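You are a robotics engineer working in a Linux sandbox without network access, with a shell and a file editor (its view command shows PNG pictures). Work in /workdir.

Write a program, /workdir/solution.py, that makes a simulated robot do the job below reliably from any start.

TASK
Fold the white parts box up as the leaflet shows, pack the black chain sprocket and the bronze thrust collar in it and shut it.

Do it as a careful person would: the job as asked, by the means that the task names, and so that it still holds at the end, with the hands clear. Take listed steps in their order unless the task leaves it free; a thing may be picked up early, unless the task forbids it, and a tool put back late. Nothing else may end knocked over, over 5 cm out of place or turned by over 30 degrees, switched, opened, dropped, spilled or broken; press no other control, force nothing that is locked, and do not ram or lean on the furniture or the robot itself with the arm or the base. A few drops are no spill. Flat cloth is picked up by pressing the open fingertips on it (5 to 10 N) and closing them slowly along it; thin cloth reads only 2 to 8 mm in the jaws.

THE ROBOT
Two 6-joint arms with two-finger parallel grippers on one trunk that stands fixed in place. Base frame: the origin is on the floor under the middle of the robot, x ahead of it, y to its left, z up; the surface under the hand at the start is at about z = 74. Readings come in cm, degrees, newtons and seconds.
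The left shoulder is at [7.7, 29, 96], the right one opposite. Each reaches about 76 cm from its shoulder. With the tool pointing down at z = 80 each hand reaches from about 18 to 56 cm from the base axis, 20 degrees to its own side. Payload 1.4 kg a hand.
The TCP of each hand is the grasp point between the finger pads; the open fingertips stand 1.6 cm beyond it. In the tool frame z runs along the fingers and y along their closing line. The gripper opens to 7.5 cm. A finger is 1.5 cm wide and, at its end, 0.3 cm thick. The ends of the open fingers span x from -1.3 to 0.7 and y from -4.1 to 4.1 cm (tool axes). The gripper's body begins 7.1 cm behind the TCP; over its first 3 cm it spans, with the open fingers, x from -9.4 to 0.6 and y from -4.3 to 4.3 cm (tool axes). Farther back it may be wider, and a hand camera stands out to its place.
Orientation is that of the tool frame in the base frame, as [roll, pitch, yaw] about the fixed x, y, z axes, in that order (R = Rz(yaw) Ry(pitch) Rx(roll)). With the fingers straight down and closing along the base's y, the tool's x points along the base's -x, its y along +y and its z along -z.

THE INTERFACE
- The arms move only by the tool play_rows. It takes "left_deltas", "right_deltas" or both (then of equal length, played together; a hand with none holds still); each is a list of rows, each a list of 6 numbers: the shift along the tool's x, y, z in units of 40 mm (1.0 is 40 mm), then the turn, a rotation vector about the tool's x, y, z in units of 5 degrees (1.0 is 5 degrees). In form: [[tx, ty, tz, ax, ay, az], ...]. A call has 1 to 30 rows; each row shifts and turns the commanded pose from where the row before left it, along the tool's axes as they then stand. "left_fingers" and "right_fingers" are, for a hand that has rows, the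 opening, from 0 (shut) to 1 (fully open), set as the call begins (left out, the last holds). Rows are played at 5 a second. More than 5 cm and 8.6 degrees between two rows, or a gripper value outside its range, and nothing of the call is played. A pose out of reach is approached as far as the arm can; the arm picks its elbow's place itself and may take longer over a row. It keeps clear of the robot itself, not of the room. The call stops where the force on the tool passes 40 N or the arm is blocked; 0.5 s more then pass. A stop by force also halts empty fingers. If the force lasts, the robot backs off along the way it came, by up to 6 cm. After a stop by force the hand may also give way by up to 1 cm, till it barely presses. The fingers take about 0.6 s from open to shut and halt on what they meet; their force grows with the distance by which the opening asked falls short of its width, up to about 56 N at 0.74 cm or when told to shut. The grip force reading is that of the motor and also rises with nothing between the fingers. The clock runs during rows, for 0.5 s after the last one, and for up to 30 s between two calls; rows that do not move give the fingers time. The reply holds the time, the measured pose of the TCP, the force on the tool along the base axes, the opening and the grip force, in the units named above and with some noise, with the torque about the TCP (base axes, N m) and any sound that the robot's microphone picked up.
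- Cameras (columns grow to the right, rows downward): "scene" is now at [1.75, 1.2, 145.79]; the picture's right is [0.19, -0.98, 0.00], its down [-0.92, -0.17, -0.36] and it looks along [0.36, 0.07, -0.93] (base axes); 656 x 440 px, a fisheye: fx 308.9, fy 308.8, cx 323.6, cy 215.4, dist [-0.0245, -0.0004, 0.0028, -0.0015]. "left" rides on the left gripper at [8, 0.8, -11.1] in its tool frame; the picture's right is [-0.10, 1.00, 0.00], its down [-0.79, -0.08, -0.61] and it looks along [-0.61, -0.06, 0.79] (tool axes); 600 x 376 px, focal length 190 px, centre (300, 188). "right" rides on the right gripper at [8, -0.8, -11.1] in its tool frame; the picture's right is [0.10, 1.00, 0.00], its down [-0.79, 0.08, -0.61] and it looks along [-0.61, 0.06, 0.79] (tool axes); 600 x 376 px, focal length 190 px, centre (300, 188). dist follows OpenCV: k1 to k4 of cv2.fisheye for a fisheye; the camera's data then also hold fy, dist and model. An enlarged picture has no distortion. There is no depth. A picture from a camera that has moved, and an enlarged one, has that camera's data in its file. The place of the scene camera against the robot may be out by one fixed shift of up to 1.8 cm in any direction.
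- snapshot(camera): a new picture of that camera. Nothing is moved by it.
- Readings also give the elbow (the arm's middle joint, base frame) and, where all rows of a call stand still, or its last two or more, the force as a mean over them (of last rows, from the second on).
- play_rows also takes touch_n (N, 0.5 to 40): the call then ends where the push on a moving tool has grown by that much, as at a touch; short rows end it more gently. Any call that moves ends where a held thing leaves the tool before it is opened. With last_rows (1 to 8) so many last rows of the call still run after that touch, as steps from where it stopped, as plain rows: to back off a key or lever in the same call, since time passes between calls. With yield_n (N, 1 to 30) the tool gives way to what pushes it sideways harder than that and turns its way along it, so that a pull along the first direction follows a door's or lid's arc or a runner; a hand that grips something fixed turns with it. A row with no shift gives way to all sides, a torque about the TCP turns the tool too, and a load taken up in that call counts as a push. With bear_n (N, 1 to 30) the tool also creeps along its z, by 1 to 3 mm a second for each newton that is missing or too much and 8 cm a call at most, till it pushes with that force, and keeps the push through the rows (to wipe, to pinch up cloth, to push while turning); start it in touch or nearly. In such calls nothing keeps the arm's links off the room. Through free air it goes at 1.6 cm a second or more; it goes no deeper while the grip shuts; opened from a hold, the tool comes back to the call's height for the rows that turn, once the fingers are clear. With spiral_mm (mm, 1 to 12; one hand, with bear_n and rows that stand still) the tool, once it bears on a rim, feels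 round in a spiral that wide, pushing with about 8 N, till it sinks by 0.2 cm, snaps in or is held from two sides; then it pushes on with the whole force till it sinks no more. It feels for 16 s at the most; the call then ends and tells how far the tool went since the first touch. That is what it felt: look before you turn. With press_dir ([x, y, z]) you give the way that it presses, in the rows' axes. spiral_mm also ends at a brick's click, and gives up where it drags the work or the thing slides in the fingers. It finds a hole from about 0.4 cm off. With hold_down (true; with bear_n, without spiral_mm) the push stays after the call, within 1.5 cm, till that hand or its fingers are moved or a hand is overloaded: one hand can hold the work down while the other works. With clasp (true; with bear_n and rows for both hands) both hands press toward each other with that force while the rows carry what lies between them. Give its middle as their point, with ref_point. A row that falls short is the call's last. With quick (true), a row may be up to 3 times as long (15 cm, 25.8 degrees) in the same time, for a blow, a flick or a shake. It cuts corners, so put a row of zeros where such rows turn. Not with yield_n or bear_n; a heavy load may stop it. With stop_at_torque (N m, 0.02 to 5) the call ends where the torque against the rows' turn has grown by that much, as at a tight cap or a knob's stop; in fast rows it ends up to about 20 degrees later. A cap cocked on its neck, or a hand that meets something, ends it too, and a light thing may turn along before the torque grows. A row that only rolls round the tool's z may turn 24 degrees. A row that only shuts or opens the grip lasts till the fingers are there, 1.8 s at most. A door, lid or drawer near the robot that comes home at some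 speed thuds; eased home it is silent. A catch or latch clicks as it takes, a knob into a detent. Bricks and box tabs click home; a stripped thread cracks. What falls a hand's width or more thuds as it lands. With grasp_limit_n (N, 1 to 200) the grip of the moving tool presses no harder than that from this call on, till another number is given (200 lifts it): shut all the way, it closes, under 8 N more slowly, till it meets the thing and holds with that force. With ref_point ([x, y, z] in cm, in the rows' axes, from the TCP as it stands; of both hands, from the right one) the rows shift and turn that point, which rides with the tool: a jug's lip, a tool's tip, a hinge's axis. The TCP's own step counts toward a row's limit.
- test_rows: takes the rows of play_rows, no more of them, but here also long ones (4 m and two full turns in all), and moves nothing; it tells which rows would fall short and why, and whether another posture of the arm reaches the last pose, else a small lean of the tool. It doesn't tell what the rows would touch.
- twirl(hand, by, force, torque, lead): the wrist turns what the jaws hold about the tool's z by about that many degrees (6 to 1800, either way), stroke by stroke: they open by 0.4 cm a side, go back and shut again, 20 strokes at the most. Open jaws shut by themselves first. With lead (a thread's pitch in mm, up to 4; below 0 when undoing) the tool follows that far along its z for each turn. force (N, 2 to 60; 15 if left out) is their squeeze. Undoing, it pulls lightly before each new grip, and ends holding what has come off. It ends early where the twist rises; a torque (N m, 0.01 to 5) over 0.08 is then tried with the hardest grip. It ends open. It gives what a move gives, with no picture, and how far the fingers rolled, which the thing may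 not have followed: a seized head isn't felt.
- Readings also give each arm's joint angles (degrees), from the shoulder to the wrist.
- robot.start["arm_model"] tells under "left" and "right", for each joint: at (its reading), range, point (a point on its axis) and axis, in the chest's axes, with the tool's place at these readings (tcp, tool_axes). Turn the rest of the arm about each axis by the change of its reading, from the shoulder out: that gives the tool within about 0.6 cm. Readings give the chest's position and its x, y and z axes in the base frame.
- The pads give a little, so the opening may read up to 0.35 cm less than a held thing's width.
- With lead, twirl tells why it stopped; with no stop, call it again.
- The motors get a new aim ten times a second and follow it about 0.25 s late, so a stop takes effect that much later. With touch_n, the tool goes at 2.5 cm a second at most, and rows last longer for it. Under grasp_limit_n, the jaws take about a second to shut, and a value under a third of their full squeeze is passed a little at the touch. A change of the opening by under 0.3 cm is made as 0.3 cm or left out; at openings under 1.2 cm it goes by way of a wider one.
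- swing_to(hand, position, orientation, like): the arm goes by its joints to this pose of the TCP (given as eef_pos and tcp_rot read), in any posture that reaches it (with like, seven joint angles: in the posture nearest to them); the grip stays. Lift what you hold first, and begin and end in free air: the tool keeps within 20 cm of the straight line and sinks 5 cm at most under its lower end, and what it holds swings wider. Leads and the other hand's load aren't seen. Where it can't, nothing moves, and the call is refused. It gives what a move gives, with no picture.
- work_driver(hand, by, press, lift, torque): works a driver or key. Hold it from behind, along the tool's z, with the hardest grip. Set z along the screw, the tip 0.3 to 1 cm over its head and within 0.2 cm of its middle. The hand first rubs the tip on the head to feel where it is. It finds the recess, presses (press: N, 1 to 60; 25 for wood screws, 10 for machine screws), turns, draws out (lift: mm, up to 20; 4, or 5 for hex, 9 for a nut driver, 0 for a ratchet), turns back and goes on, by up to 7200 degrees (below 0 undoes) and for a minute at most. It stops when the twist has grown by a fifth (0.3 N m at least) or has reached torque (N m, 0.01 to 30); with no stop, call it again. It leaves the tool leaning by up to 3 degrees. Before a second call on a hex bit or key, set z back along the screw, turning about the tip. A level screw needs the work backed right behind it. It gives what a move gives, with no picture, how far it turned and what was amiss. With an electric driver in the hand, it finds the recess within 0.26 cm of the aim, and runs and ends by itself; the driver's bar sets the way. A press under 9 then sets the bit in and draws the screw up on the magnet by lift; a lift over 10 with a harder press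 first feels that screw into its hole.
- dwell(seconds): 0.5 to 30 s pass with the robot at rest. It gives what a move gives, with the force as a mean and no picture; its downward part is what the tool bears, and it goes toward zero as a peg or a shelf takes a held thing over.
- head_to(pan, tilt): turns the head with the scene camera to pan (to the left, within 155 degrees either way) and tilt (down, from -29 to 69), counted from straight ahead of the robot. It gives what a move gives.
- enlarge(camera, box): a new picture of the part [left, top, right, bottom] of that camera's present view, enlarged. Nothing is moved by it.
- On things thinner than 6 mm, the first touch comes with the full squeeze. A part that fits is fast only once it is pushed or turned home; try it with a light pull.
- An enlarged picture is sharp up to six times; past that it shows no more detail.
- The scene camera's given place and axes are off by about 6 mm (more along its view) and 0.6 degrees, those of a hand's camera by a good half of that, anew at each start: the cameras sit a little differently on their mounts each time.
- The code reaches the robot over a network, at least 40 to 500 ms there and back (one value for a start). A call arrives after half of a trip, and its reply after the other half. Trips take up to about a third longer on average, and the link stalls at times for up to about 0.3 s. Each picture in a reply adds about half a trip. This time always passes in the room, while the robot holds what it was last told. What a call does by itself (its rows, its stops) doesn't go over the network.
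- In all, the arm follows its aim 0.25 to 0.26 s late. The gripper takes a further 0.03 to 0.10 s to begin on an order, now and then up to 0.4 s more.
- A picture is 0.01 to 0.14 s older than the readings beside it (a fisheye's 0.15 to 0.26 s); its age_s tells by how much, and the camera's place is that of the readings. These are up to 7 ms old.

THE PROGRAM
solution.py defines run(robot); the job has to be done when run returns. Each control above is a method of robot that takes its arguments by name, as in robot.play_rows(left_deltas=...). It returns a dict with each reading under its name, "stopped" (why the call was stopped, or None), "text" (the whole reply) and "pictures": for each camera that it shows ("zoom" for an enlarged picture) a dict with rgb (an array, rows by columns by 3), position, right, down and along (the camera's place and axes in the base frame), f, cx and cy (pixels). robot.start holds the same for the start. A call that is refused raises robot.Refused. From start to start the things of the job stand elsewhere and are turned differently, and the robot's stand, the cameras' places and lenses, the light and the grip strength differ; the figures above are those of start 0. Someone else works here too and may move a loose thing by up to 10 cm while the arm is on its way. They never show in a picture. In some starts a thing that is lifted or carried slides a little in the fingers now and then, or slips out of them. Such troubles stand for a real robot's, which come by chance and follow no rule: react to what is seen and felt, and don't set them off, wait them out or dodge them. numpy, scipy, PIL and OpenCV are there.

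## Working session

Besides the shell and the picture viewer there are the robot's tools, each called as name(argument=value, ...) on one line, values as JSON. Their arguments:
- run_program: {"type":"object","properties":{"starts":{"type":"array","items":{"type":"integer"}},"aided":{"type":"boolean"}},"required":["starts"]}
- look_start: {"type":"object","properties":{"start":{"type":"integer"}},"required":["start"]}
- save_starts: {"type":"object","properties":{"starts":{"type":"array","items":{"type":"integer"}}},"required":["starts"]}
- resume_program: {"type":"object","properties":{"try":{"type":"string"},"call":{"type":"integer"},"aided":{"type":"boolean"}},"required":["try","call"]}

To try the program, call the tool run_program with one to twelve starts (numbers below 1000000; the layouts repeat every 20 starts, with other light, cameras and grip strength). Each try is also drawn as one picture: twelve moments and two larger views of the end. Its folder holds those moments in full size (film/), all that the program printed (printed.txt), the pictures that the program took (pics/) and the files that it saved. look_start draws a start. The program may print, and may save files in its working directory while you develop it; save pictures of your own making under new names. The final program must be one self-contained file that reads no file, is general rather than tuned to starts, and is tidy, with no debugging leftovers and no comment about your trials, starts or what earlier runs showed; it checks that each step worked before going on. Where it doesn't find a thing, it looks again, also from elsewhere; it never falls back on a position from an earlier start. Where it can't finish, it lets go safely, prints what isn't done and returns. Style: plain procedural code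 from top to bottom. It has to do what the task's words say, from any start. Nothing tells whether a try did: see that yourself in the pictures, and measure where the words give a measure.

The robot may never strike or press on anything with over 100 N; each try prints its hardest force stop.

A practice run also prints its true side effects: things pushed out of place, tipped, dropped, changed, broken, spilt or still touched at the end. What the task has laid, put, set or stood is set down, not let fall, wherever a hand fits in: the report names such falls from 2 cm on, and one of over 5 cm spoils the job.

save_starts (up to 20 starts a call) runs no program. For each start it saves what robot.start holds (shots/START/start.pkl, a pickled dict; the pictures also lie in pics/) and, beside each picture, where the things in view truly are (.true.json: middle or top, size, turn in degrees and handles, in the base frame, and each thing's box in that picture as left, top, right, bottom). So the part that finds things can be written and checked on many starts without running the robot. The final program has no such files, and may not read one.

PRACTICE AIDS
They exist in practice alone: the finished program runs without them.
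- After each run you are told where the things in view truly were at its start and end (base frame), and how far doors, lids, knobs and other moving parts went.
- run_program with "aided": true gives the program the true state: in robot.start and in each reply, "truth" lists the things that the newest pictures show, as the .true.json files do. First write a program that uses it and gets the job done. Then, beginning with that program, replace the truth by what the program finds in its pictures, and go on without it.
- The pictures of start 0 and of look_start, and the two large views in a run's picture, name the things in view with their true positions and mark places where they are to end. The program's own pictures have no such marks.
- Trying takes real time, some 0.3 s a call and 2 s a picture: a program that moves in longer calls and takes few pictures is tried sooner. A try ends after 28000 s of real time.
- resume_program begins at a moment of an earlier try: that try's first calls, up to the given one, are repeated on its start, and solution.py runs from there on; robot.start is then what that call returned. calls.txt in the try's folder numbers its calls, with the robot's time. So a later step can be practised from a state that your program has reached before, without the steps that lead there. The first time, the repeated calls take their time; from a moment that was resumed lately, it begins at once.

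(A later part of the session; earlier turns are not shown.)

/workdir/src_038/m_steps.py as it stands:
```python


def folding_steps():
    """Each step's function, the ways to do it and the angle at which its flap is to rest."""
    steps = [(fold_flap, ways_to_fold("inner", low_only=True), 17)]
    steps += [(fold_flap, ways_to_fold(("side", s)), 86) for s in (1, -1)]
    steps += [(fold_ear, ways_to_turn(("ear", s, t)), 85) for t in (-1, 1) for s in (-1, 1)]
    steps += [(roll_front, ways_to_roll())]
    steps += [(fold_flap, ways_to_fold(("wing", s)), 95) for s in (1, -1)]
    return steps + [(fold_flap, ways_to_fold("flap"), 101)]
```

```bash
cd /workdir; cat src/k_pack.py src/l_lid.py src/m_steps.py src/n_main.py src/z_run.py
```

```text
# ---------------------------------------------------------------- handling the parts

HUB_GRIP = 0.5  # the fingertips' height for taking a part by its hub, just over its flange


def grips(arm, places):
    """The least leaning way to hold a part that suits all these places: a tool orientation for each."""
    points = np.array([[[*place, TABLE + height] for place in places] for height in (HUB_GRIP, 9)])
    back = [np.degrees(np.arctan2(*(arm.base[:2] - place)[::-1])) for place in places]
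    for lean in sorted(range(-15, 46, 5), key=abs):
        for turn in (0, 20, -20, 45, -45, 70, -70):
            R = np.array([pointing(x + turn, lean, x + turn) for x in back])
            q = aims_for(arm, points, np.stack([R, R]))
            centres, radii = balls(arm, q, OPEN)
            if slack(arm, q).min() > 5 and (room_gap(centres) - radii).min() > 1.2:
                return R
    raise Failed("a part is out of reach")


def steer(arm, point, R, **options):
    """Goes to a pose and makes up for most of what the arm misses it by. Gives the point aimed at."""
    move(arm, [(point, R)], **options)
    miss = where(arm) - point
    if norm(miss) > 0.3:
        point = point - 0.6 * miss
        move(arm, [(point, R)])
    return point


def take(arm, k, R):
    """Looks at a part from near by, takes it by its hub and lifts it a little."""
    travel(arm, *to_box(np.r_[S.parts[k], TABLE + 9], R), OPEN)
    for height in (6, 2.5):
        places = find_discs(picture(arm.hand), *(S.parts[k][:, None] + np.arange(-9, 9, 0.2)))
        places = [place for place in places if norm(place - S.parts[k]) < 4]
        if not places:
            raise Failed("a part isn't where it was")
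        S.parts[k] = places[0]
        point, turn = to_box(np.r_[places[0], TABLE + height], R)
        move(arm, [(point, turn)], speed=6)
    point = steer(arm, point - [0, 0, 1.55], turn, speed=4)
    move(arm, [(point, turn)], opening=0, rows=4, grasp_limit_n=15)
    if arm.opening > 3.5:  # a fingertip has met the flange
        move(arm, [(point + [0, 0, 0.5], turn)], opening=arm.opening + 0.8, rows=3)
        move(arm, [(point + [0, 0, 0.5], turn)], opening=0, rows=4, grasp_limit_n=15)
    move(arm, [(point, turn)], opening=max(arm.opening + 0.7, 3.6), rows=2)
    move(arm, [(point - [0, 0, 0.5], turn)], speed=2, force=[0, 0, -3], rows=3)
    move(arm, [(point - [0, 0, 0.5], turn)], opening=0, rows=4, grasp_limit_n=50)
    arm.loaded = True
    convey(arm, [(point + [0, 0, 1], turn)], speed=4, force=[0, 0, 0])


def convey(arm, poses, **options):
    """Moves the part in the fingers. It may shift in them, but not leave them."""
    for pose in poses:
        try:
            move(arm, [pose], **options)
        except Failed as trouble:
            if "left the tool" not in str(trouble) or arm.opening < 2:
                raise
            move(arm, [pose], **options)
        if arm.opening < 2:
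            raise Failed("the part isn't in the fingers")


def set_down(arm, point, R):
    """Lowers the part in the fingers until it bears on what lies at this point, and lets go."""
    convey(arm, [(point + [0, 0, 2], R)], speed=6)
    point = steer(arm, point + [0, 0, 1.6], R) - [0, 0, 1.6 - HUB_GRIP]
    convey(arm, [(point, R)], speed=1.5, force=[0, 0, -4], rows=6)
    move(arm, [(point, R)], force=[0, 0, 0], opening=arm.opening + 1.2, rows=3)
    arm.loaded = False
    move(arm, [(point + [0, 0, 8.5], R)])


def put_aside():
    """Moves the parts to the right, off the blank's way and within easy reach."""
    arm, rim = S.arms["right"], blank_rims(S.x[None, POSE])[0, :, :2]
    xs, ys = np.arange(S.table_edge + 6, 52), np.arange(max(S.table_end + 6, -33), -10)
    spots = np.stack(np.meshgrid(xs, ys), -1).reshape(-1, 2)
    spots = spots[(abs(norm(spots - arm.base[:2]) - 34) < 11) & (room_gap(np.insert(spots, 2, TABLE, 1)) > 9)
                  & (norm(spots[:, None] - rim).min(1) > 6)]
    for k in np.argsort([place[1] for place in S.parts]):
        place, free = S.parts[k], spots[norm(spots - S.parts[k - 1]) > 9]
        worth = norm(free - [33, 10]) - 0.15 * norm(free - place)
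        upright = grips(arm, [place])[0, 2, 2] < -0.999
        if len(free) and not (upright and norm(place - [33, 10]) > worth.max() - 3):
            spot = free[worth.argmax()]
            start, end = grips(arm, [place, spot])
            take(arm, k, start)
            convey(arm, [to_box(np.r_[S.parts[k], TABLE + 2.7], start), to_box(np.r_[spot, TABLE + 2.7], end)], speed=12)
            set_down(arm, *to_box(np.r_[spot, TABLE], end))
            S.parts[k] = spot


def ways_to_pack():
    """The two parts side by side on the floor, set in with the fingers closing across the box."""
    ways = []
    for R in map(pointing, (90, 270)):
        spots = [np.array([u, 0, 2 * HALF_CARD]) + ahead * R[:, 0] for u, ahead in ((-2.9, 0.3), (2.9, 2.4))]
        poses = [(spot + [0, 0, up], R) for spot in spots for up in (HUB_GRIP, 9)]
        ways.append(SimpleNamespace(arm=S.arms["right"], spots=spots, R=R, ready=(np.array([0, 0, 10]), R),
                                    poses=[(S.arms["right"], poses, 4.5)]))
    return ways


def parts_inside(arm):
    """Where, in the box frame, this hand's camera sees parts on the box's floor."""
    places = find_discs(picture(arm.hand), *(S.x[:2, None] + np.arange(-10, 10, 0.2)), 0.45)
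    places = [to_box(np.r_[place, TABLE], DOWN)[0] for place in places]
    return [place for place in places if abs(place).max() < 6]


def pack(ways):
    """Sets the parts into the box, one by one, until both are seen in it."""
    for _ in range(4):
        way = arrive(ways)
        arm, inside = way.arm, parts_inside(way.arm)
        if len(inside) >= 2:
            S.parts = []
            return
        if len(S.parts) != 2 - len(inside):
            find_parts(2 - len(inside))
        if not S.parts:
            raise Failed("a part isn't found")
        spot = max(way.spots, key=lambda spot: sum(norm(spot - place) for place in inside))
        R = grips(arm, S.parts[:1])[0]
        take(arm, 0, R)
        convey(arm, [to_box(np.r_[S.parts[0], TABLE + 7.8], R), (spot + [0, 0, 7.5], way.R)], speed=14, turn_speed=40)
        set_down(arm, spot, way.R)
        del S.parts[0]
    raise Failed("the parts aren't seen in the box")


# ---------------------------------------------------------------- shutting the lid

LIFTED = (54, 2, 70)  # the angles of the back wall, the lid and its flap as the lid is held up
PUSH_AT = 7.6  # how far from its hinge the lid is pushed
LID_PATH = ((40, 10, -55), (60, 26, -52), (75, 37, -46), (92, 47, -40), (92, 53, -38))  # back, lid, tool's lean


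def lid_slope():
    """The lid's angle to the table: 0 where it lies open, 180 where it is shut."""
    return angle("back") + angle("lid")


def lid_end():
    return on_panel("lid", [0, 27.49, 0], {})[0]


def tilted(way, point, lean):
    """A pose of the hand at the lid, which also leans towards the robot to spare its wrist."""
    return point + 1.2 * pointing(way.heading)[:, 0], leaning(way, lean) @ spin(1, -0.2 - 0.007 * abs(lean))


def by_flap(way, back, lid, flap, radius=2.6):
    """The pose with the fingers along the lid's flap."""
    point = on_panel("flap", [0, 27.49 + radius, 0], {"back": back, "lid": lid, "flap": flap})[0]
    return tilted(way, point, back + lid + flap - 90)


def under_lid(way, end, depth):
    """The pose with the shut fingers that far in under the lid's end."""
    lean = LID_PATH[0][2]
    point, inward = end + 1.8 * slope(way, lean), slope(way, lean - 90)
    return tilted(way, point + inward * min(depth, (point[2] - 1.1) / -inward[2]), lean)


def on_lid(way, back, lid, lean):
    """The pose with the shut fingertips on the lid's outer face."""
    point = on_panel("lid", [0, 13.14 + PUSH_AT, -HALF_CARD - 0.15], {"back": back, "lid": lid})[0]
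    return tilted(way, point, lean)


def ways_to_shut():
    ways = []
    for arm, heading, turn in product(S.arms.values(), (0, 180), (0, 20)):
        way = SimpleNamespace(arm=arm, name="lid", heading=heading, out=np.array([0, 1.0, 0]))
        way.front = partial(at_front, 90 - turn * np.cos(np.radians(heading)), u=1.2 * np.cos(np.radians(heading)))
        way.ready = tilted(way, [0, 20, 16], 0)
        poses = [way.ready, by_flap(way, 0, 0, 56), by_flap(way, *LIFTED)]
        poses += [under_lid(way, np.array([0, 26, height]), depth) for height, depth in ((14, -2), (7, -2), (7, 6))]
        poses += [on_lid(way, *state) for state in LID_PATH[::2]] + [on_lid(way, 90, 76, -38), on_lid(way, 90, 90, -25)]
        holder = [way.front(-8, 9)] + [way.front()] * 8 + [way.front(-6.5, 7), way.front(-12, 9)]
        way.poses = [(arm, poses, 2), (other(arm), holder, 0)]
        ways.append(way)
    return ways


def lift_lid(way):
    """Lifts the lid by its flap until it stays well clear of the table."""
    arm = way.arm
    for _ in range(3):
        if lid_end()[2] > 4.2 or lid_slope() > 30:
            return
        start = np.array([angle(name) for name in ("back", "lid", "flap")])
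        rest = np.array([24, 0, start[2]])
        S.doubt, S.safe_height = {"back": (0, 39), "lid": (0, 15)}, 16
        move(arm, [by_flap(way, *start, radius) for radius in (7, 2.6)], opening=4)
        move(arm, [by_flap(way, *start)], opening=0, rows=4, grasp_limit_n=30)
        move(arm, [by_flap(way, *x) for x in np.linspace(start, LIFTED, 8)], speed=10)
        move(arm, [by_flap(way, *LIFTED)], rows=HOLD_ROWS)
        move(arm, [by_flap(way, *x) for x in np.linspace(LIFTED, rest, 4)], speed=10)
        move(arm, [by_flap(way, *rest)], opening=4, rows=2)
        move(arm, [by_flap(way, *rest, 7), way.ready])
        expect("back", rest[0])
        look(arm)
    raise Failed("the lid won't stay up")


def lower_lid(way, degrees, **options):
    """Turns the lid on to this angle by the spot that the fingertips are on."""
    hinge = on_panel("lid", [0, 13.14, 0], {})[0]
    spoke, (point, R) = where(way.arm) - hinge, to_box(*pose_at(way.arm, way.arm.aim))
    move(way.arm, [(point + spin(0, np.radians(degrees - angle("lid"))) @ spoke - spoke, R)], speed=2, **options)
    S.x[SLOT["lid"]] = np.radians(degrees)


def watch_lid(way, low, high):
    """Looks at the lid, at an angle in this range, with the other hand's camera. Gives its slope."""
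    loosen(POSE, [0.6, 0.6, 0.02])
    if not see(picture(other(way.arm).hand), {"lid": (low, high)}):
        raise Failed("the lid isn't seen")
    return lid_slope()


def at_flap(way, degrees):
    """The pose with the other hand's fingertips on the outer face of the flap at this angle."""
    point = on_panel("flap", [0, 27.49 + 3.5, -HALF_CARD], {"flap": degrees})[0]
    return way.front(point[1] - 0.6, point[2] + np.interp(degrees, [60, 100], [0.5, -0.3]))


def swing_lid(way):
    """Pushes the back wall up and the lid over, until its flap hangs over the front wall."""
    arm, holder = way.arm, other(way.arm)
    if lid_slope() < 60:
        point, R = under_lid(way, lid_end(), -2)
        move(arm, [(np.r_[point[:2], 16], R), (point, R), under_lid(way, lid_end(), 6)], opening=0)
    S.doubt, S.safe_height = {"back": (18, 90), "lid": (0, 96)}, 20
    for state in LID_PATH:
        move(arm, [on_lid(way, *state)], speed=6, opening=0)
    S.x[[SLOT["back"], SLOT["lid"], SLOT["ear", -1, 1], SLOT["ear", 1, 1]]] = np.radians([90, state[1], 90, 90])
    move(holder, [way.front(-7.1, 6.9)], force=[0, 0, 0], rows=2)
    move(holder, [way.front(-12, 8), way.front(-12.5, 10.5)])
    for _ in range(4):
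        if watch_lid(way, 36, 81) > 153:
            return
        lower_lid(way, 68, rows=4)
    raise Failed("the lid doesn't come down")


def tuck_flap(way):
    """Pushes the flap in past the front wall, and the lid down until the flap is behind that."""
    holder = other(way.arm)
    move(holder, [at_flap(way, x) for x in arc(angle("flap") - 25, 88, 10)], speed=3)
    point, R = at_flap(way, 107)
    move(holder, [(point + at_flap(way, 88)[0] - where(holder), R)], speed=2)
    lower_lid(way, 76, force=[0, 0, -2])
    move(holder, [way.front(-10, 8)], speed=6)
    S.x[SLOT["flap"]] = np.pi / 2
    if watch_lid(way, 57, 96) < 163:
        raise Failed("the flap hasn't gone in")


def press_home(way):
    """Presses the lid down flush with the walls or, if it won't stay so, as far as it goes."""
    lower_lid(way, 90)
    point, R = to_box(*pose_at(way.arm, way.arm.aim))
    for press in (2, 10):
        move(way.arm, [(point, R)], speed=2, force=[0, 0, -press], rows=HOLD_ROWS + 6)
        move(way.arm, [(point + [0, 0, 2.4], R)], speed=2, force=[0, 0, 0], rows=10)
        if watch_lid(way, 69, 96) > 176.5:
            break
    move(way.arm, [(point + [0, 2, 8], R)], rows=12)
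    if watch_lid(way, 39, 96) < 174:
        raise Failed("the lid doesn't stay shut")
    S.doubt, S.safe_height = {}, 11


def shut_lid(ways):
    """Shuts the box; the other hand holds it down at first and then tucks the flap in."""
    way = arrive(ways)
    if lid_slope() > 174:
        return
    holder = other(way.arm)
    travel(holder, *way.front(-8, 9), 0, alone=False)
    touch_down(holder, way.front(), 12)
    loosen(POSE, [0.3, 0.3, 0.02])
    look(way.arm)
    lift_lid(way)
    swing_lid(way)
    flap = S.x[SLOT["flap"]]
    try:
        tuck_flap(way)
        press_home(way)
    except Failed:
        S.x[SLOT["flap"]] = flap
        raise


# ---------------------------------------------------------------- the job

def list_steps():
    """Each step's name, its function, the ways to do it and the angles for its flap."""
    far = 1 if np.cos(S.x[2]) > 0 else -1
    steps = [("creasing the inner wall", fold_flap, ways_to_fold("inner", low_only=True), 15)]
    steps += [("raising a side wall", fold_flap, ways_to_fold(("side", s)), 74) for s in (far, -far)]
    steps += [("turning an ear in", fold_ear, ways_to_turn(("ear", s, t), on_blank(*hold)))
              for t, hold in ((-1, (20, 10)), (1, (-10.5, -30))) for s in (-far, far)]
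    steps += [("rolling the front wall", roll_front, ways_to_roll())]
    steps += [("folding a wing", fold_flap, ways_to_fold(("wing", s)), 89) for s in (far, -far)]
    # The flap is left springy: by pressing on the front wall it keeps the lid shut.
    steps += [("folding the lid's flap", fold_flap, ways_to_fold("flap"), 50, 108)]
    steps += [("checking the back ears", mend_ears, [])]
    return steps + [("packing the parts", pack, ways_to_pack()), ("shutting the lid", shut_lid, ways_to_shut())]


def let_go():
    """Eases both hands off whatever they touch and parks them."""
    for arm in sorted(S.arms.values(), key=lambda arm: arm.force[2], reverse=True):
        if arm.loaded and arm.opening > 2:
            point, R = pose_at(arm, arm.aim)
            with suppress(Failed):
                move(arm, [to_box(np.r_[point[:2], TABLE + HUB_GRIP], R)], touch_n=8)
        arm.loaded, (point, R) = False, pose_at(arm, arm.aim)
        if point[2] < TABLE + S.safe_height - 0.5:
            with suppress(Failed):
                move(arm, [to_box(point, R)], opening=arm.opening + 2.5, force=[0, 0, 0], rows=3)
                move(arm, [to_box(point - R[:, 2] * min(4, TABLE + S.safe_height - point[2]), R)])
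            with suppress(Failed):
                rise(arm, S.safe_height + 1)
        with suppress(Failed):
            park(arm)
        swing(arm, parked(arm, 0))


def attempt(step, *arguments):
    """Does a step; where it goes wrong, lets go, finds everything anew and tries again."""
    for tries_left in (3, 2, 1, 0):
        try:
            return step(*arguments)
        except Failed as trouble:
            if not tries_left:
                raise
            print(f"{trouble}; trying again")
            let_go()
            with suppress(Failed):
                find_box(12, 30)
            find_parts(len(S.parts))


def run(robot):
    to_do = ["folding the box", "packing the parts", "shutting the lid"]
    try:
        get_ready(robot)
        for arm in S.arms.values():
            attempt(calibrate, arm)
        attempt(put_aside)
        steps = list_steps()
        for k, (_, step, *arguments) in enumerate(steps):
            to_do = [name for name, *_ in steps[k:]]
            S.next_steps = [ways for _, _, ways, *_ in steps[k + 1:] if ways]
            attempt(step, *arguments)
        print("The box is folded, packed and shut.")
    except (Failed, robot.Refused) as trouble:
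        print(f"Stopped, because {trouble}. Not done: {', '.join(to_do)}.")
    with suppress(Failed, robot.Refused):
        let_go()
```

```bash
cd /workdir; cat src/h_two.py; cat dev/dbg0.py dev/dbg1.py; cat tmp/run_all.py tmp/run_from.py tmp/e_prise.py; cat ck.py tr.sh
```

```text
# ---------------------------------------------------------------- folding with one hand while the other holds the blank

def on_panel(name, point, angles):
    """A point of the flat blank and its panel's axes, in the box frame, with creases at these angles."""
    x = np.r_[0, 0, 0, S.x[3:]]
    for crease, degrees in angles.items():
        x[SLOT[crease]] = np.radians(degrees)
    turn, shift = (frames[NAMES.index(name)] for frames in panel_frames(x)[:2])
    return turn @ point + shift - [0, 0, TABLE], turn


def on_blank(v, lean):
    """Poses that press on the flat blank at v, leaning towards +v."""
    return [(np.array([0, v, 2 * HALF_CARD]) + 2 * pointing(x)[:, 0], pointing(x, lean, 90)) for x in (0, 180)]


def at_front(heading, v=-6.9, height=6.1, u=0):
    """The pose that presses on the rolled wall, with the backs of the fingers nearly level."""
    return np.array([u, v, height]), pointing(heading, 38, heading + 180)


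def over(pose):
    """The pose drawn back along the fingers until they clear the walls."""
    point, R = pose
    return point - R[:, 2] * (8 - point[2]) / -R[2, 2], R


def hold_blank(way):
    holder = other(way.arm)
    travel(holder, *over(way.hold), 0, alone=False)
    touch_down(holder, way.hold, 12)


def release_blank(way):
    move(other(way.arm), [(way.hold[0] + [0, 0, 0.5], way.hold[1])], force=[0, 0, 0], rows=2)
    move(other(way.arm), [over(way.hold)])
    park(other(way.arm))


EAR_START = 32  # closing the open fingers at this angle takes a straight ear along
EAR_END = 147
EAR_LEAST = {-1: 78, 1: 81}  # front and back; a back ear that stands out farther jams the back wall


def on_ear(work, degrees, up=0):
    """The pose with the fingers astride the ear's top edge."""
    _, s, t = work.name
    point, turn = on_panel(work.name, [s * (11.3 + up), t * 11.1, 0], {work.name: degrees, ("side", s): 82 + up})
    x, z = np.array([0, work.facing, 0]), np.array([-s, 0, 0])
    return point, turn @ np.c_[x, np.cross(z, x), z]


def ways_to_turn(ear, holds):
    """Each way to turn an ear while the other hand takes one of these holds."""
    ways = []
    for arm, facing, hold in product(S.arms.values(), (-1, 1), holds):
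        way = SimpleNamespace(arm=arm, name=ear, facing=facing, hold=hold)
        held, free = [on_ear(way, x) for x in (EAR_START, 90, EAR_END)], [on_ear(way, x, 6) for x in (EAR_START, 90)]
        way.poses, way.ready = [(arm, held + free, 3.5), (other(arm), [hold] * 3 + [over(hold)] * 2, 0)], free[0]
        ways.append(way)
    return ways


def fold_ear(ways):
    """Turns an ear in by its top edge and overbends it until it stays nearly square to its wall."""
    name, rest = ways[0].name, KEPT * EAR_END
    for _ in range(4):
        way = arrive(ways)
        arm = way.arm
        if angle(name) > EAR_LEAST[name[2]]:
            return
        start = max(angle(name), EAR_START)
        S.doubt = {name: (0, 115)}
        hold_blank(way)
        move(arm, [on_ear(way, start, up) for up in (6, 3, 0)], opening=OPEN if start < 60 else 4)
        move(arm, [on_ear(way, start)], opening=0, rows=4, grasp_limit_n=20)
        move(arm, [on_ear(way, x) for x in arc(start, EAR_END, 7.5)], turn_speed=40, rows=(EAR_END - start) // 7.5 + 27)
        move(arm, [on_ear(way, x) for x in arc(EAR_END, rest, 7.5)], turn_speed=40)
        move(arm, [on_ear(way, rest)], opening=3.5, rows=2)
        move(arm, [on_ear(way, rest, 6)])
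        release_blank(way)
        expect(name, rest)
    raise Failed(f"the {name} won't stay in")


def mend_ears(_):
    """Turns the back ears in again where they have opened."""
    for ear in (("ear", s, 1) for s in (-1, 1)):
        if angle(ear) < EAR_LEAST[1]:
            fold_ear(ways_to_turn(ear, [at_front(x) for x in (70, 90, 110)]))


# The roll (the sum of the angles of the wall top's two creases), the tool's lean, its opening and its push.
ROLL_PATH = ((45, -40, 5, 0), (70, -40, 5.6, 1.5), (95, -35, 6, 3), (115, -28, 5.8, 4), (130, -20, 5.2, 5),
             (140, -14, 4.6, 5), (150, -8, 3.6, 5))
PLATE = np.array([-8, 0, -6])  # where the gripper's base meets a wall that stands between the fingers


def rocked(way, lean, roll):
    """The tool across the front wall, tipped along it so that its base comes to lie over the wall's top."""
    return leaning(way, lean) @ spin(1, np.radians(np.interp(roll, [45, 140], [0, 24])))


def behind(way, front, roll, lean=-40, opening=0):
    """The pose with the inner fingertip behind the inner wall, or under its end while that is low."""
    lead = np.interp(roll, [0, 18, 45, 100], [0, 9, 9, 0])
    edge = on_panel("inner", [way.side * np.interp(front, [0, 70], [0, 5.6]), -19.2, -HALF_CARD],
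                    {"front": front, "top": roll / 2 - lead, "inner": roll / 2 + lead})[0]
    downward = -slope(way, max(front + roll, 103 + lean))
    point = edge + downward * min(2, (edge[2] - 0.4) / max(-downward[2], 0.01))
    return point + slope(way, lean) * (opening / 2 + 0.25 * (front + roll < 140)), rocked(way, lean, roll)


def astride(way, up=0):
    """The pose with the fingers astride the rolled wall and the gripper's base on its top."""
    return np.array([5.6 * way.side, -7.33, 2.3 + up]), rocked(way, 0, 180)


def on_ears(height):
    """The pose with the backs of the fingers across both back ears."""
    return at_front(270, 5.6, height)


def ways_to_roll():
    ways = []
    for arm, side in product(S.arms.values(), (-1, 1)):
        way = SimpleNamespace(arm=arm, heading=90 - 90 * side, out=np.array([0, -1.0, 0]), side=side)
        way.ready = np.array([0, -15, 10]), leaning(way, -15)
        poses = [way.ready, behind(way, 0, 18), behind(way, 45, 30), astride(way), astride(way, 6.5)]
        poses += [behind(way, 90, *state[:3]) for state in ROLL_PATH[::2]]
        way.poses = [(arm, poses, 3.5), (other(arm), [on_ears(9.5)] + [on_ears(5.4)] * (len(poses) - 1), 6)]
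        ways.append(way)
    return ways


def hold_sides(holder):
    """Presses on both back ears and draws them together, which stands the side walls upright."""
    travel(holder, *on_ears(9.5), OPEN, alone=False)
    look(holder)
    touch_down(holder, on_ears(6.3), 6)
    for opening, height in ((6.7, 6), (5.9, 5.7), (5.2, 5.4)):
        move(holder, [on_ears(height)], opening=opening, force=[0, 0, -12], rows=4)


def raise_front(way):
    """Gets the inner fingertip behind the inner wall and lifts the front wall by it."""
    arm, front, roll = way.arm, angle("front"), angle("top") + angle("inner")
    opening = 6 * (front > 35)
    point, R = behind(way, front, roll, opening=opening)
    move(arm, [(point + [0, -4, 5], R)], opening=opening, rows=6)
    move(arm, [(point + [0, -2.5, 0.3], R), (point, R)], speed=6)
    states = [(x, roll + (x - front) / 5) for x in arc(front, 70, 12)]
    move(arm, [behind(way, *state, opening=opening) for state in states], speed=5)
    for wider in (2.5, 5) * (not opening):
        move(arm, [behind(way, *states[-1], opening=wider)], opening=wider)


def snap_tabs(way):
    """Bears on the wall's top and pinches the wall again and again till the tabs drop in. Tells whether they did."""
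    arm, (point, R) = way.arm, astride(way)
    top, S.heard = (point + R @ (PLATE - TIP), R), ""
    move(arm, [astride(way, 0.3)], opening=0, rows=8, force=[0, 0, -3], grasp_limit_n=15)
    for push, squeeze in ((15, 20), (22, 20), (22, 30), (26, 20), (26, 45), (29, 30), (29, 45)):
        for opening in (0, 1.5):
            move(arm, [top], PLATE, 1, rows=5, force=[0, 0, -push], opening=opening, grasp_limit_n=squeeze)
        if "click" in S.heard:
            break
    move(arm, [top], PLATE, rows=3, force=[0, 0, 0])
    return "click" in S.heard


def roll_front(ways):
    """Raises the front wall and rolls the inner wall down over the ears until its tabs click."""
    way = arrive(ways)
    arm, holder = way.arm, other(way.arm)
    path = [state for state in ROLL_PATH if state[0] > angle("top") + angle("inner")]
    hold_sides(holder)
    S.doubt = {"front": (0, 92), "inner": (0, 130)}
    raise_front(way)
    for roll, lean, opening, push in path:
        move(arm, [behind(way, 90, roll, lean, opening)], speed=3, rows=3, force=[0, 0, -push], opening=opening)
    home = snap_tabs(way)
    move(arm, [astride(way)], opening=3, rows=3)
    for roll, lean, opening, _ in ROLL_PATH[:1:-1] * (not home):
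        move(arm, [behind(way, 90, roll, lean, opening)], opening=opening)
    move(arm, [astride(way, 7)])
    move(holder, [on_ears(5.6)], force=[0, 0, 0], rows=2)
    move(holder, [on_ears(9.5)])
    park(holder)
    if not home:
        expect("front", 52)
        S.x[[SLOT["top"], SLOT["inner"]]] = np.radians([35, 72])
        raise Failed("the tabs haven't clicked")
    for name in (("side", -1), ("side", 1), ("ear", -1, -1), ("ear", 1, -1)):
        S.x[SLOT[name]] = np.pi / 2
    S.x[[SLOT["top"], SLOT["inner"]]] = np.radians([80, 100])
    S.doubt = {("ear", s, 1): (60, 100) for s in (-1, 1)}
    expect("front", 90)
import pickle, time, json
np.set_printoptions(precision=2, suppress=True, linewidth=200)
def overlay(view,x,good=None,k=2):
    e=edges_in_view(view,x); im=cv2.resize(view.rgb[:,:,::-1],None,fx=k,fy=k,interpolation=cv2.INTER_CUBIC)
    for i in np.where(e.seen)[0]:
        cv2.circle(im,tuple(((e.pixels[i]+0.5)*k*4-2).round().astype(int).tolist()),5,(0,200,0) if good is None or good[i] else (0,0,255),-1,shift=2)
    return im
import sys, base64, zlib
LOG=[]; CALLS=[0]
class Counting:
    def __init__(s,r): s.r=r; s.Refused=r.Refused; s.start=r.start
    def __getattr__(s,n):
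        def f(**k):
            CALLS[0]+=1; r=getattr(s.r,n)(**k)
            if 'truth' in r: S.truth={t['name']:t for t in r['truth']}
            return r
        return f
_read=read
def read(reply):
    for l in reply['text'].split('\n'):
        if not l.startswith(('left_','right_','chest','head','time_s','left joints','right joints','stops so far')): trace('  >>',l[:200])
    S.time=reply['time_s']; S.grip={h:reply[h+'_gripper_force'] for h in HANDS}
    if 'out of reach' in reply['text']: trace('SHORT ROW')
    return _read(reply)
TN={'front':'front wall','top':'wall top','inner':'inner wall','back':'back wall','lid':'lid','flap':'lid flap'}
for s,a in ((-1,'left'),(1,'right')):
    TN['side',s]=a+' side'; TN['wing',s]=a+' lid wing'; TN['ear',s,-1]=a+' front ear'; TN['ear',s,1]=a+' back ear'
def short(n): return n if isinstance(n,str) else n[0][0]+''.join('-+'[k>0] for k in n[1:])
def true_x():
    x=S.x.copy(); T=getattr(S,'truth',{}); b=T.get('white parts box')
    for n,t in TN.items():
        if 'white parts box '+t in T: x[SLOT[n]]=np.radians(T['white parts box '+t]['now'])
    if b: x[:3]=b['centre'][0],b['centre'][1],np.radians(b['yaw'])
    else:
        _,_,ax,pv=panel_frames(np.r_[0,0,0,x[3:]])
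        for n in ('back','front','lid','inner','flap'):
            t=T.get('white parts box '+TN[n])
            if t:
                k=NAMES.index(n); x[2]=np.arctan2(t['axis'][1],t['axis'][0])-np.arctan2(ax[k][1],ax[k][0]); x[:2]=t['pivot'][:2]-(spin(2,x[2])@pv[k])[:2]; break
    if x[SLOT['front']]<0.8 and 'white parts box wall top' in T and 'white parts box inner wall' in T: x[SLOT['inner']]+=x[SLOT['top']]; x[SLOT['top']]=0
    x[2]=S.x[2]+(x[2]-S.x[2]+np.pi)%(2*np.pi)-np.pi
    return x
def state():
    T=getattr(S,'truth',{}); b=T.get('white parts box')
    return ' '.join(f"{short(n)}={T['white parts box '+t]['now']:.0f}" for n,t in TN.items() if 'white parts box '+t in T and abs(T['white parts box '+t]['now'])>1.5)+(f" B{b['centre']},{b['yaw']:.0f},{b['tilt']}" if b else '')
TRACE=open('trace.txt','w')
def trace(*a): print(*a,file=TRACE,flush=True)
def say(tag,out=False):
    trace('==',f'{S.time:.0f} #{CALLS[0]}',tag,state())
    if out: print(f'{S.time:.0f} #{CALLS[0]}',tag,state())
def savelog(): pickle.dump((S.arms,LOG,S.table_edge),open('log.pkl','wb'))
_play=play
def play(arm,aims,**k):
    try: r=None; _play(arm,aims,**k); r=True
    except Failed as e: r=False; err=e
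    f=sys._getframe(1)
    while f.f_code.co_name in('move','glide','<listcomp>'): f=f.f_back
    at=k.get('at',TIP); aim=(pose_at(arm,arm.aim,at)[0]-[S.x[0],S.x[1],TABLE])@spin(2,S.x[2])
    trace(f'#{CALLS[0]} {f.f_code.co_name}:{f.f_lineno-f.f_code.co_firstlineno}',arm.hand[0],aim.round(1),'d',(where(arm,at)-aim).round(1),'F',(arm.felt@spin(2,S.x[2])).round(),f'op {arm.opening:.2f} g {S.grip[arm.hand]:.0f}','' if r else 'STOP',state())
    if not r: raise err
_see=see
def see(view,creases,roughly=False):
    x0,c0=S.x.copy(),S.cov.copy(); t=time.time(); ok=_see(view,creases,roughly); xt=true_x(); d=S.x-xt; LOG.append((view,x0.copy(),c0.copy(),creases,xt,roughly))
    wrong={short(n):round(float(np.degrees(d[SLOT[n]])),1) for n in NAMES[1:] if abs(d[SLOT[n]])>0.035}
    msg=f"  look {len(LOG)-1} #{CALLS[0]} {view.name[0]} ok={ok} {S.good.sum() if ok else 0}/{S.share if ok else 0:.2f} dpose {d[:2].round(1)} {np.degrees(d[2]):.1f} {wrong} {time.time()-t:.1f}s "+state(); trace(msg)
    if AIDED and (not ok and S.cov[0,0]>2.2 or ok and  (norm(d[:2])>3 or abs(d[2])>0.08 or abs(np.delete(d,[SLOT['top'],SLOT['inner']])[3:15]).max()>0.15)):
        trace('VISION RESET'); S.x,S.cov=x0,c0; S.x[:17]=xt[:17]; S.x[:2]+=getattr(S,'off',0); S.x[PLAY]=0; forget(POSE,[.3,.3,.02]); forget(CREASES,.02); forget(PLAY,0.003)
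        S.x,S.cov,_,S.good=fit(view,S.x,S.x,S.cov,(8,5,3,2)); S.share=0; return True
    if ok: S.off=d[:2]
    return ok
AIDED=True; RETRY=False; SCENE_TAGS=(); SCENES=[]
def keep_scene():
    v=overview(10,62); SCENES.append((v,S.x.copy(),S.cov.copy(),true_x(),list(S.parts),S.table_edge,S.table_end,S.leaflet)); pickle.dump((S.arms,SCENES),open('scenes.pkl','wb'))
_print=print
def print(*a,**k):
    _print(*a,**k)
    if 'file' not in k: _print('PRINT',f'#{CALLS[0]}',*a,file=TRACE,flush=True)
def wrap(name):
    f=globals()[name]
    def g(*a,**k):
        r=f(*a,**k); say(name+' '+' '.join(short(x.name) + ' '+x.arm.hand[0] if hasattr(x,'name') and hasattr(x,'arm') else str(np.round(x,1)) for x in a if hasattr(x,'name') or isinstance(x,(int,float,np.ndarray)))); return r
    globals()[name]=g
for n in 'drag carry prise bend press_over fold_ear roll_front let_go pack lift_lid swing_lid tuck_flap press_home shut_lid'.split():
    if n in globals(): wrap(n)
def zoom(cen=(0,0,3),size=110):
    if not hasattr(S,'scene'): S.scene=make_view('scene',S.robot.snapshot(camera='scene')['pictures']['scene'])
    q=project(S.scene,S.scene.p,S.scene.R,to_room(cen,np.eye(3))[0])
    S.robot.enlarge(camera='scene',box=[int(q[0]-size/2),int(q[1]-size/2),int(q[0]+size/2),int(q[1]+size/2)])
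def checkpoint(tag):
    keep={k:v for k,v in vars(S).items() if k not in('robot','scene','seen','way','heard','next_steps')}
    pickle.dump((keep,CALLS[0]),open(f'ck_{tag}.pkl','wb')); say('CHECKPOINT '+tag); savelog()
def restore(robot,blob):
    keep,CALLS[0]=pickle.loads(zlib.decompress(base64.b64decode(blob))); vars(S).update(keep); S.robot=Counting(robot); S.way=None; S.heard=''; S.next_steps=[]; read(robot.start)
    for a in S.arms.values(): a.loaded=False
    S.parts=[getattr(p,'place',p) for p in S.parts if not getattr(p,'packed',False)]
def begin(robot):
    global T0; T0=time.time()
    try:
        get_ready(Counting(robot))
        for arm in S.arms.values(): attempt(calibrate,arm)
        P=[S.truth[k]['centre'][:2] for k in ('black chain sprocket','bronze thrust collar') if k in getattr(S,'truth',{})]
        trace('room',S.table_edge,S.table_end,S.leaflet.foot,S.leaflet.half_width,S.leaflet.axes[:,0],S.parts,P)
        for h in HANDS: trace("mount",S.x[MOUNT[h]][6:9],np.degrees(S.x[MOUNT[h]][9:]),np.degrees(S.x[MOUNT[h]][:6]))
        attempt(put_aside); trace('parts',S.parts); checkpoint('0')
    finally: savelog()
def resync(robot, blob, call):
    restore(robot, blob); CALLS[0] = call; S.next_steps=[]
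    read(robot.start)
    for arm in S.arms.values():
        p, R = forward(arm, arm.q)[2:]
        swing(arm, inverse(arm, p + [0, 0, 1], R))
    S.robot.snapshot(camera='scene'); read(S.robot.dwell(seconds=0.5)); S.x[:17] = true_x()[:17]
def do_steps(first=0,last=99):
    steps=list_steps()
    try:
        for k,(_,do,ways,*goal) in enumerate(steps):
            if first<=k<last:
                S.next_steps=[step[2] for step in steps[k+1:] if step[2]]
                if RETRY: attempt(do,ways,*goal)
                else: do(ways,*goal)
                S.next_steps=[]
                if k+1 in SCENE_TAGS: keep_scene()
                checkpoint(str(k+1))
    finally: savelog()

def finish(body):
    try: body()
    except Failed as e: print('FAILED',e)
    with suppress(Failed): let_go(); keep_scene()
    say('end',True); print('real',round(time.time()-T0))
T0=time.time()
def run(robot):
    global RETRY, SCENE_TAGS
    RETRY=True; SCENE_TAGS=(3,7,8,11,13)
    finish(lambda:(begin(robot),do_steps(0,99)))
def run(robot):
    def body():
        restore(robot,pick(robot)); do_steps(FIRST)
    finish(body)
def prise(work, most):
    arm, start = work.arm, angle(work.name)
    reach = work.length * np.cos(np.radians(start))
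    inside, lean = OPEN - 0.55 - reach, np.interp(start, [0, 15], [-5, -1])
    pin(work, inside, lean, 23)
    narrowest = np.cos(np.radians([MOST_LEAN, most - MOST_LEAN])) @ [inside, work.length]
    move(arm, [pinned(work, inside, lean, OPEN - 0.55)], rows=4, opening=narrowest, grasp_limit_n=10)
    gap = max(arm.opening, work.length + 0.5)
    inside = gap / 2 - (where(arm) - work.origin) @ work.out
    inward = -5 * work.out
    move(arm, [pinned(work, inside, 4, gap - 0.1)], turn_speed=5, force=inward + [0, 0, -21])
    move(arm, [pinned(work, inside, x, gap - x / 60) for x in arc(4, 22)], force=inward + [0, 0, -19])
    poses = [pinned(work, inside, x, gap - x / 60) for x in arc(22, MOST_LEAN)]
    move(arm, poses, force=[0, 0, -18])
    move(arm, poses[-1:], force=[0, 0, -14], rows=HOLD_ROWS)
    move(arm, [pinned(work, inside, 36, OPEN)], opening=OPEN, force=[0, 0, -4], rows=3)
    move(arm, [pinned(work, inside, 15, OPEN, 4)], force=[0, 0, 0])
    expect(work.name, 25)
def run(robot):
    global AIDED; AIDED=False
    restore(robot,pick(robot)); ways=list_steps()[1][2]
    with suppress(Failed): prise(arrive(ways),172)
    say('end',True)
# usage: ck.py RUN:START:tag ...  -> prints BLOBS (time -> blob) for embedding
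import sys,glob,zlib,base64,pickle
out={}
for a in sys.argv[1:]:
    r,s,t=a.split(':'); f=glob.glob(f'runs/{int(r):03d}_*start{s}*/**/ck_{t}.pkl',recursive=True)
    f=[x for x in f if f'start{s}/' in x or f'start{s}_' in x][0]; b=open(f,'rb').read(); keep,call=pickle.loads(b)
    out[keep['time']]=base64.b64encode(zlib.compress(b)); print('call',call,f,file=sys.stderr)
print('BLOBS=%r'%out); print("def pick(robot): return BLOBS[min(BLOBS,key=lambda t:abs(t-robot.start['time_s']))]")
#!/bin/bash
# tr.sh RUN START FROM TO  : trace lines between call numbers
awk -v a=$3 -v b=$4 '{ if (match($0,/#[0-9]+/)) n=substr($0,RSTART+1,RLENGTH-1)+0; if (n>=a && n<=b) print }' runs/$(printf %03d $1)_start$2/trace.txt | sed 's/  */ /g; s/\[ /[/g; s/ \]/]/g; s/\. / /g; s/\.\]/]/g' | cut -c1-${5:-170}
```

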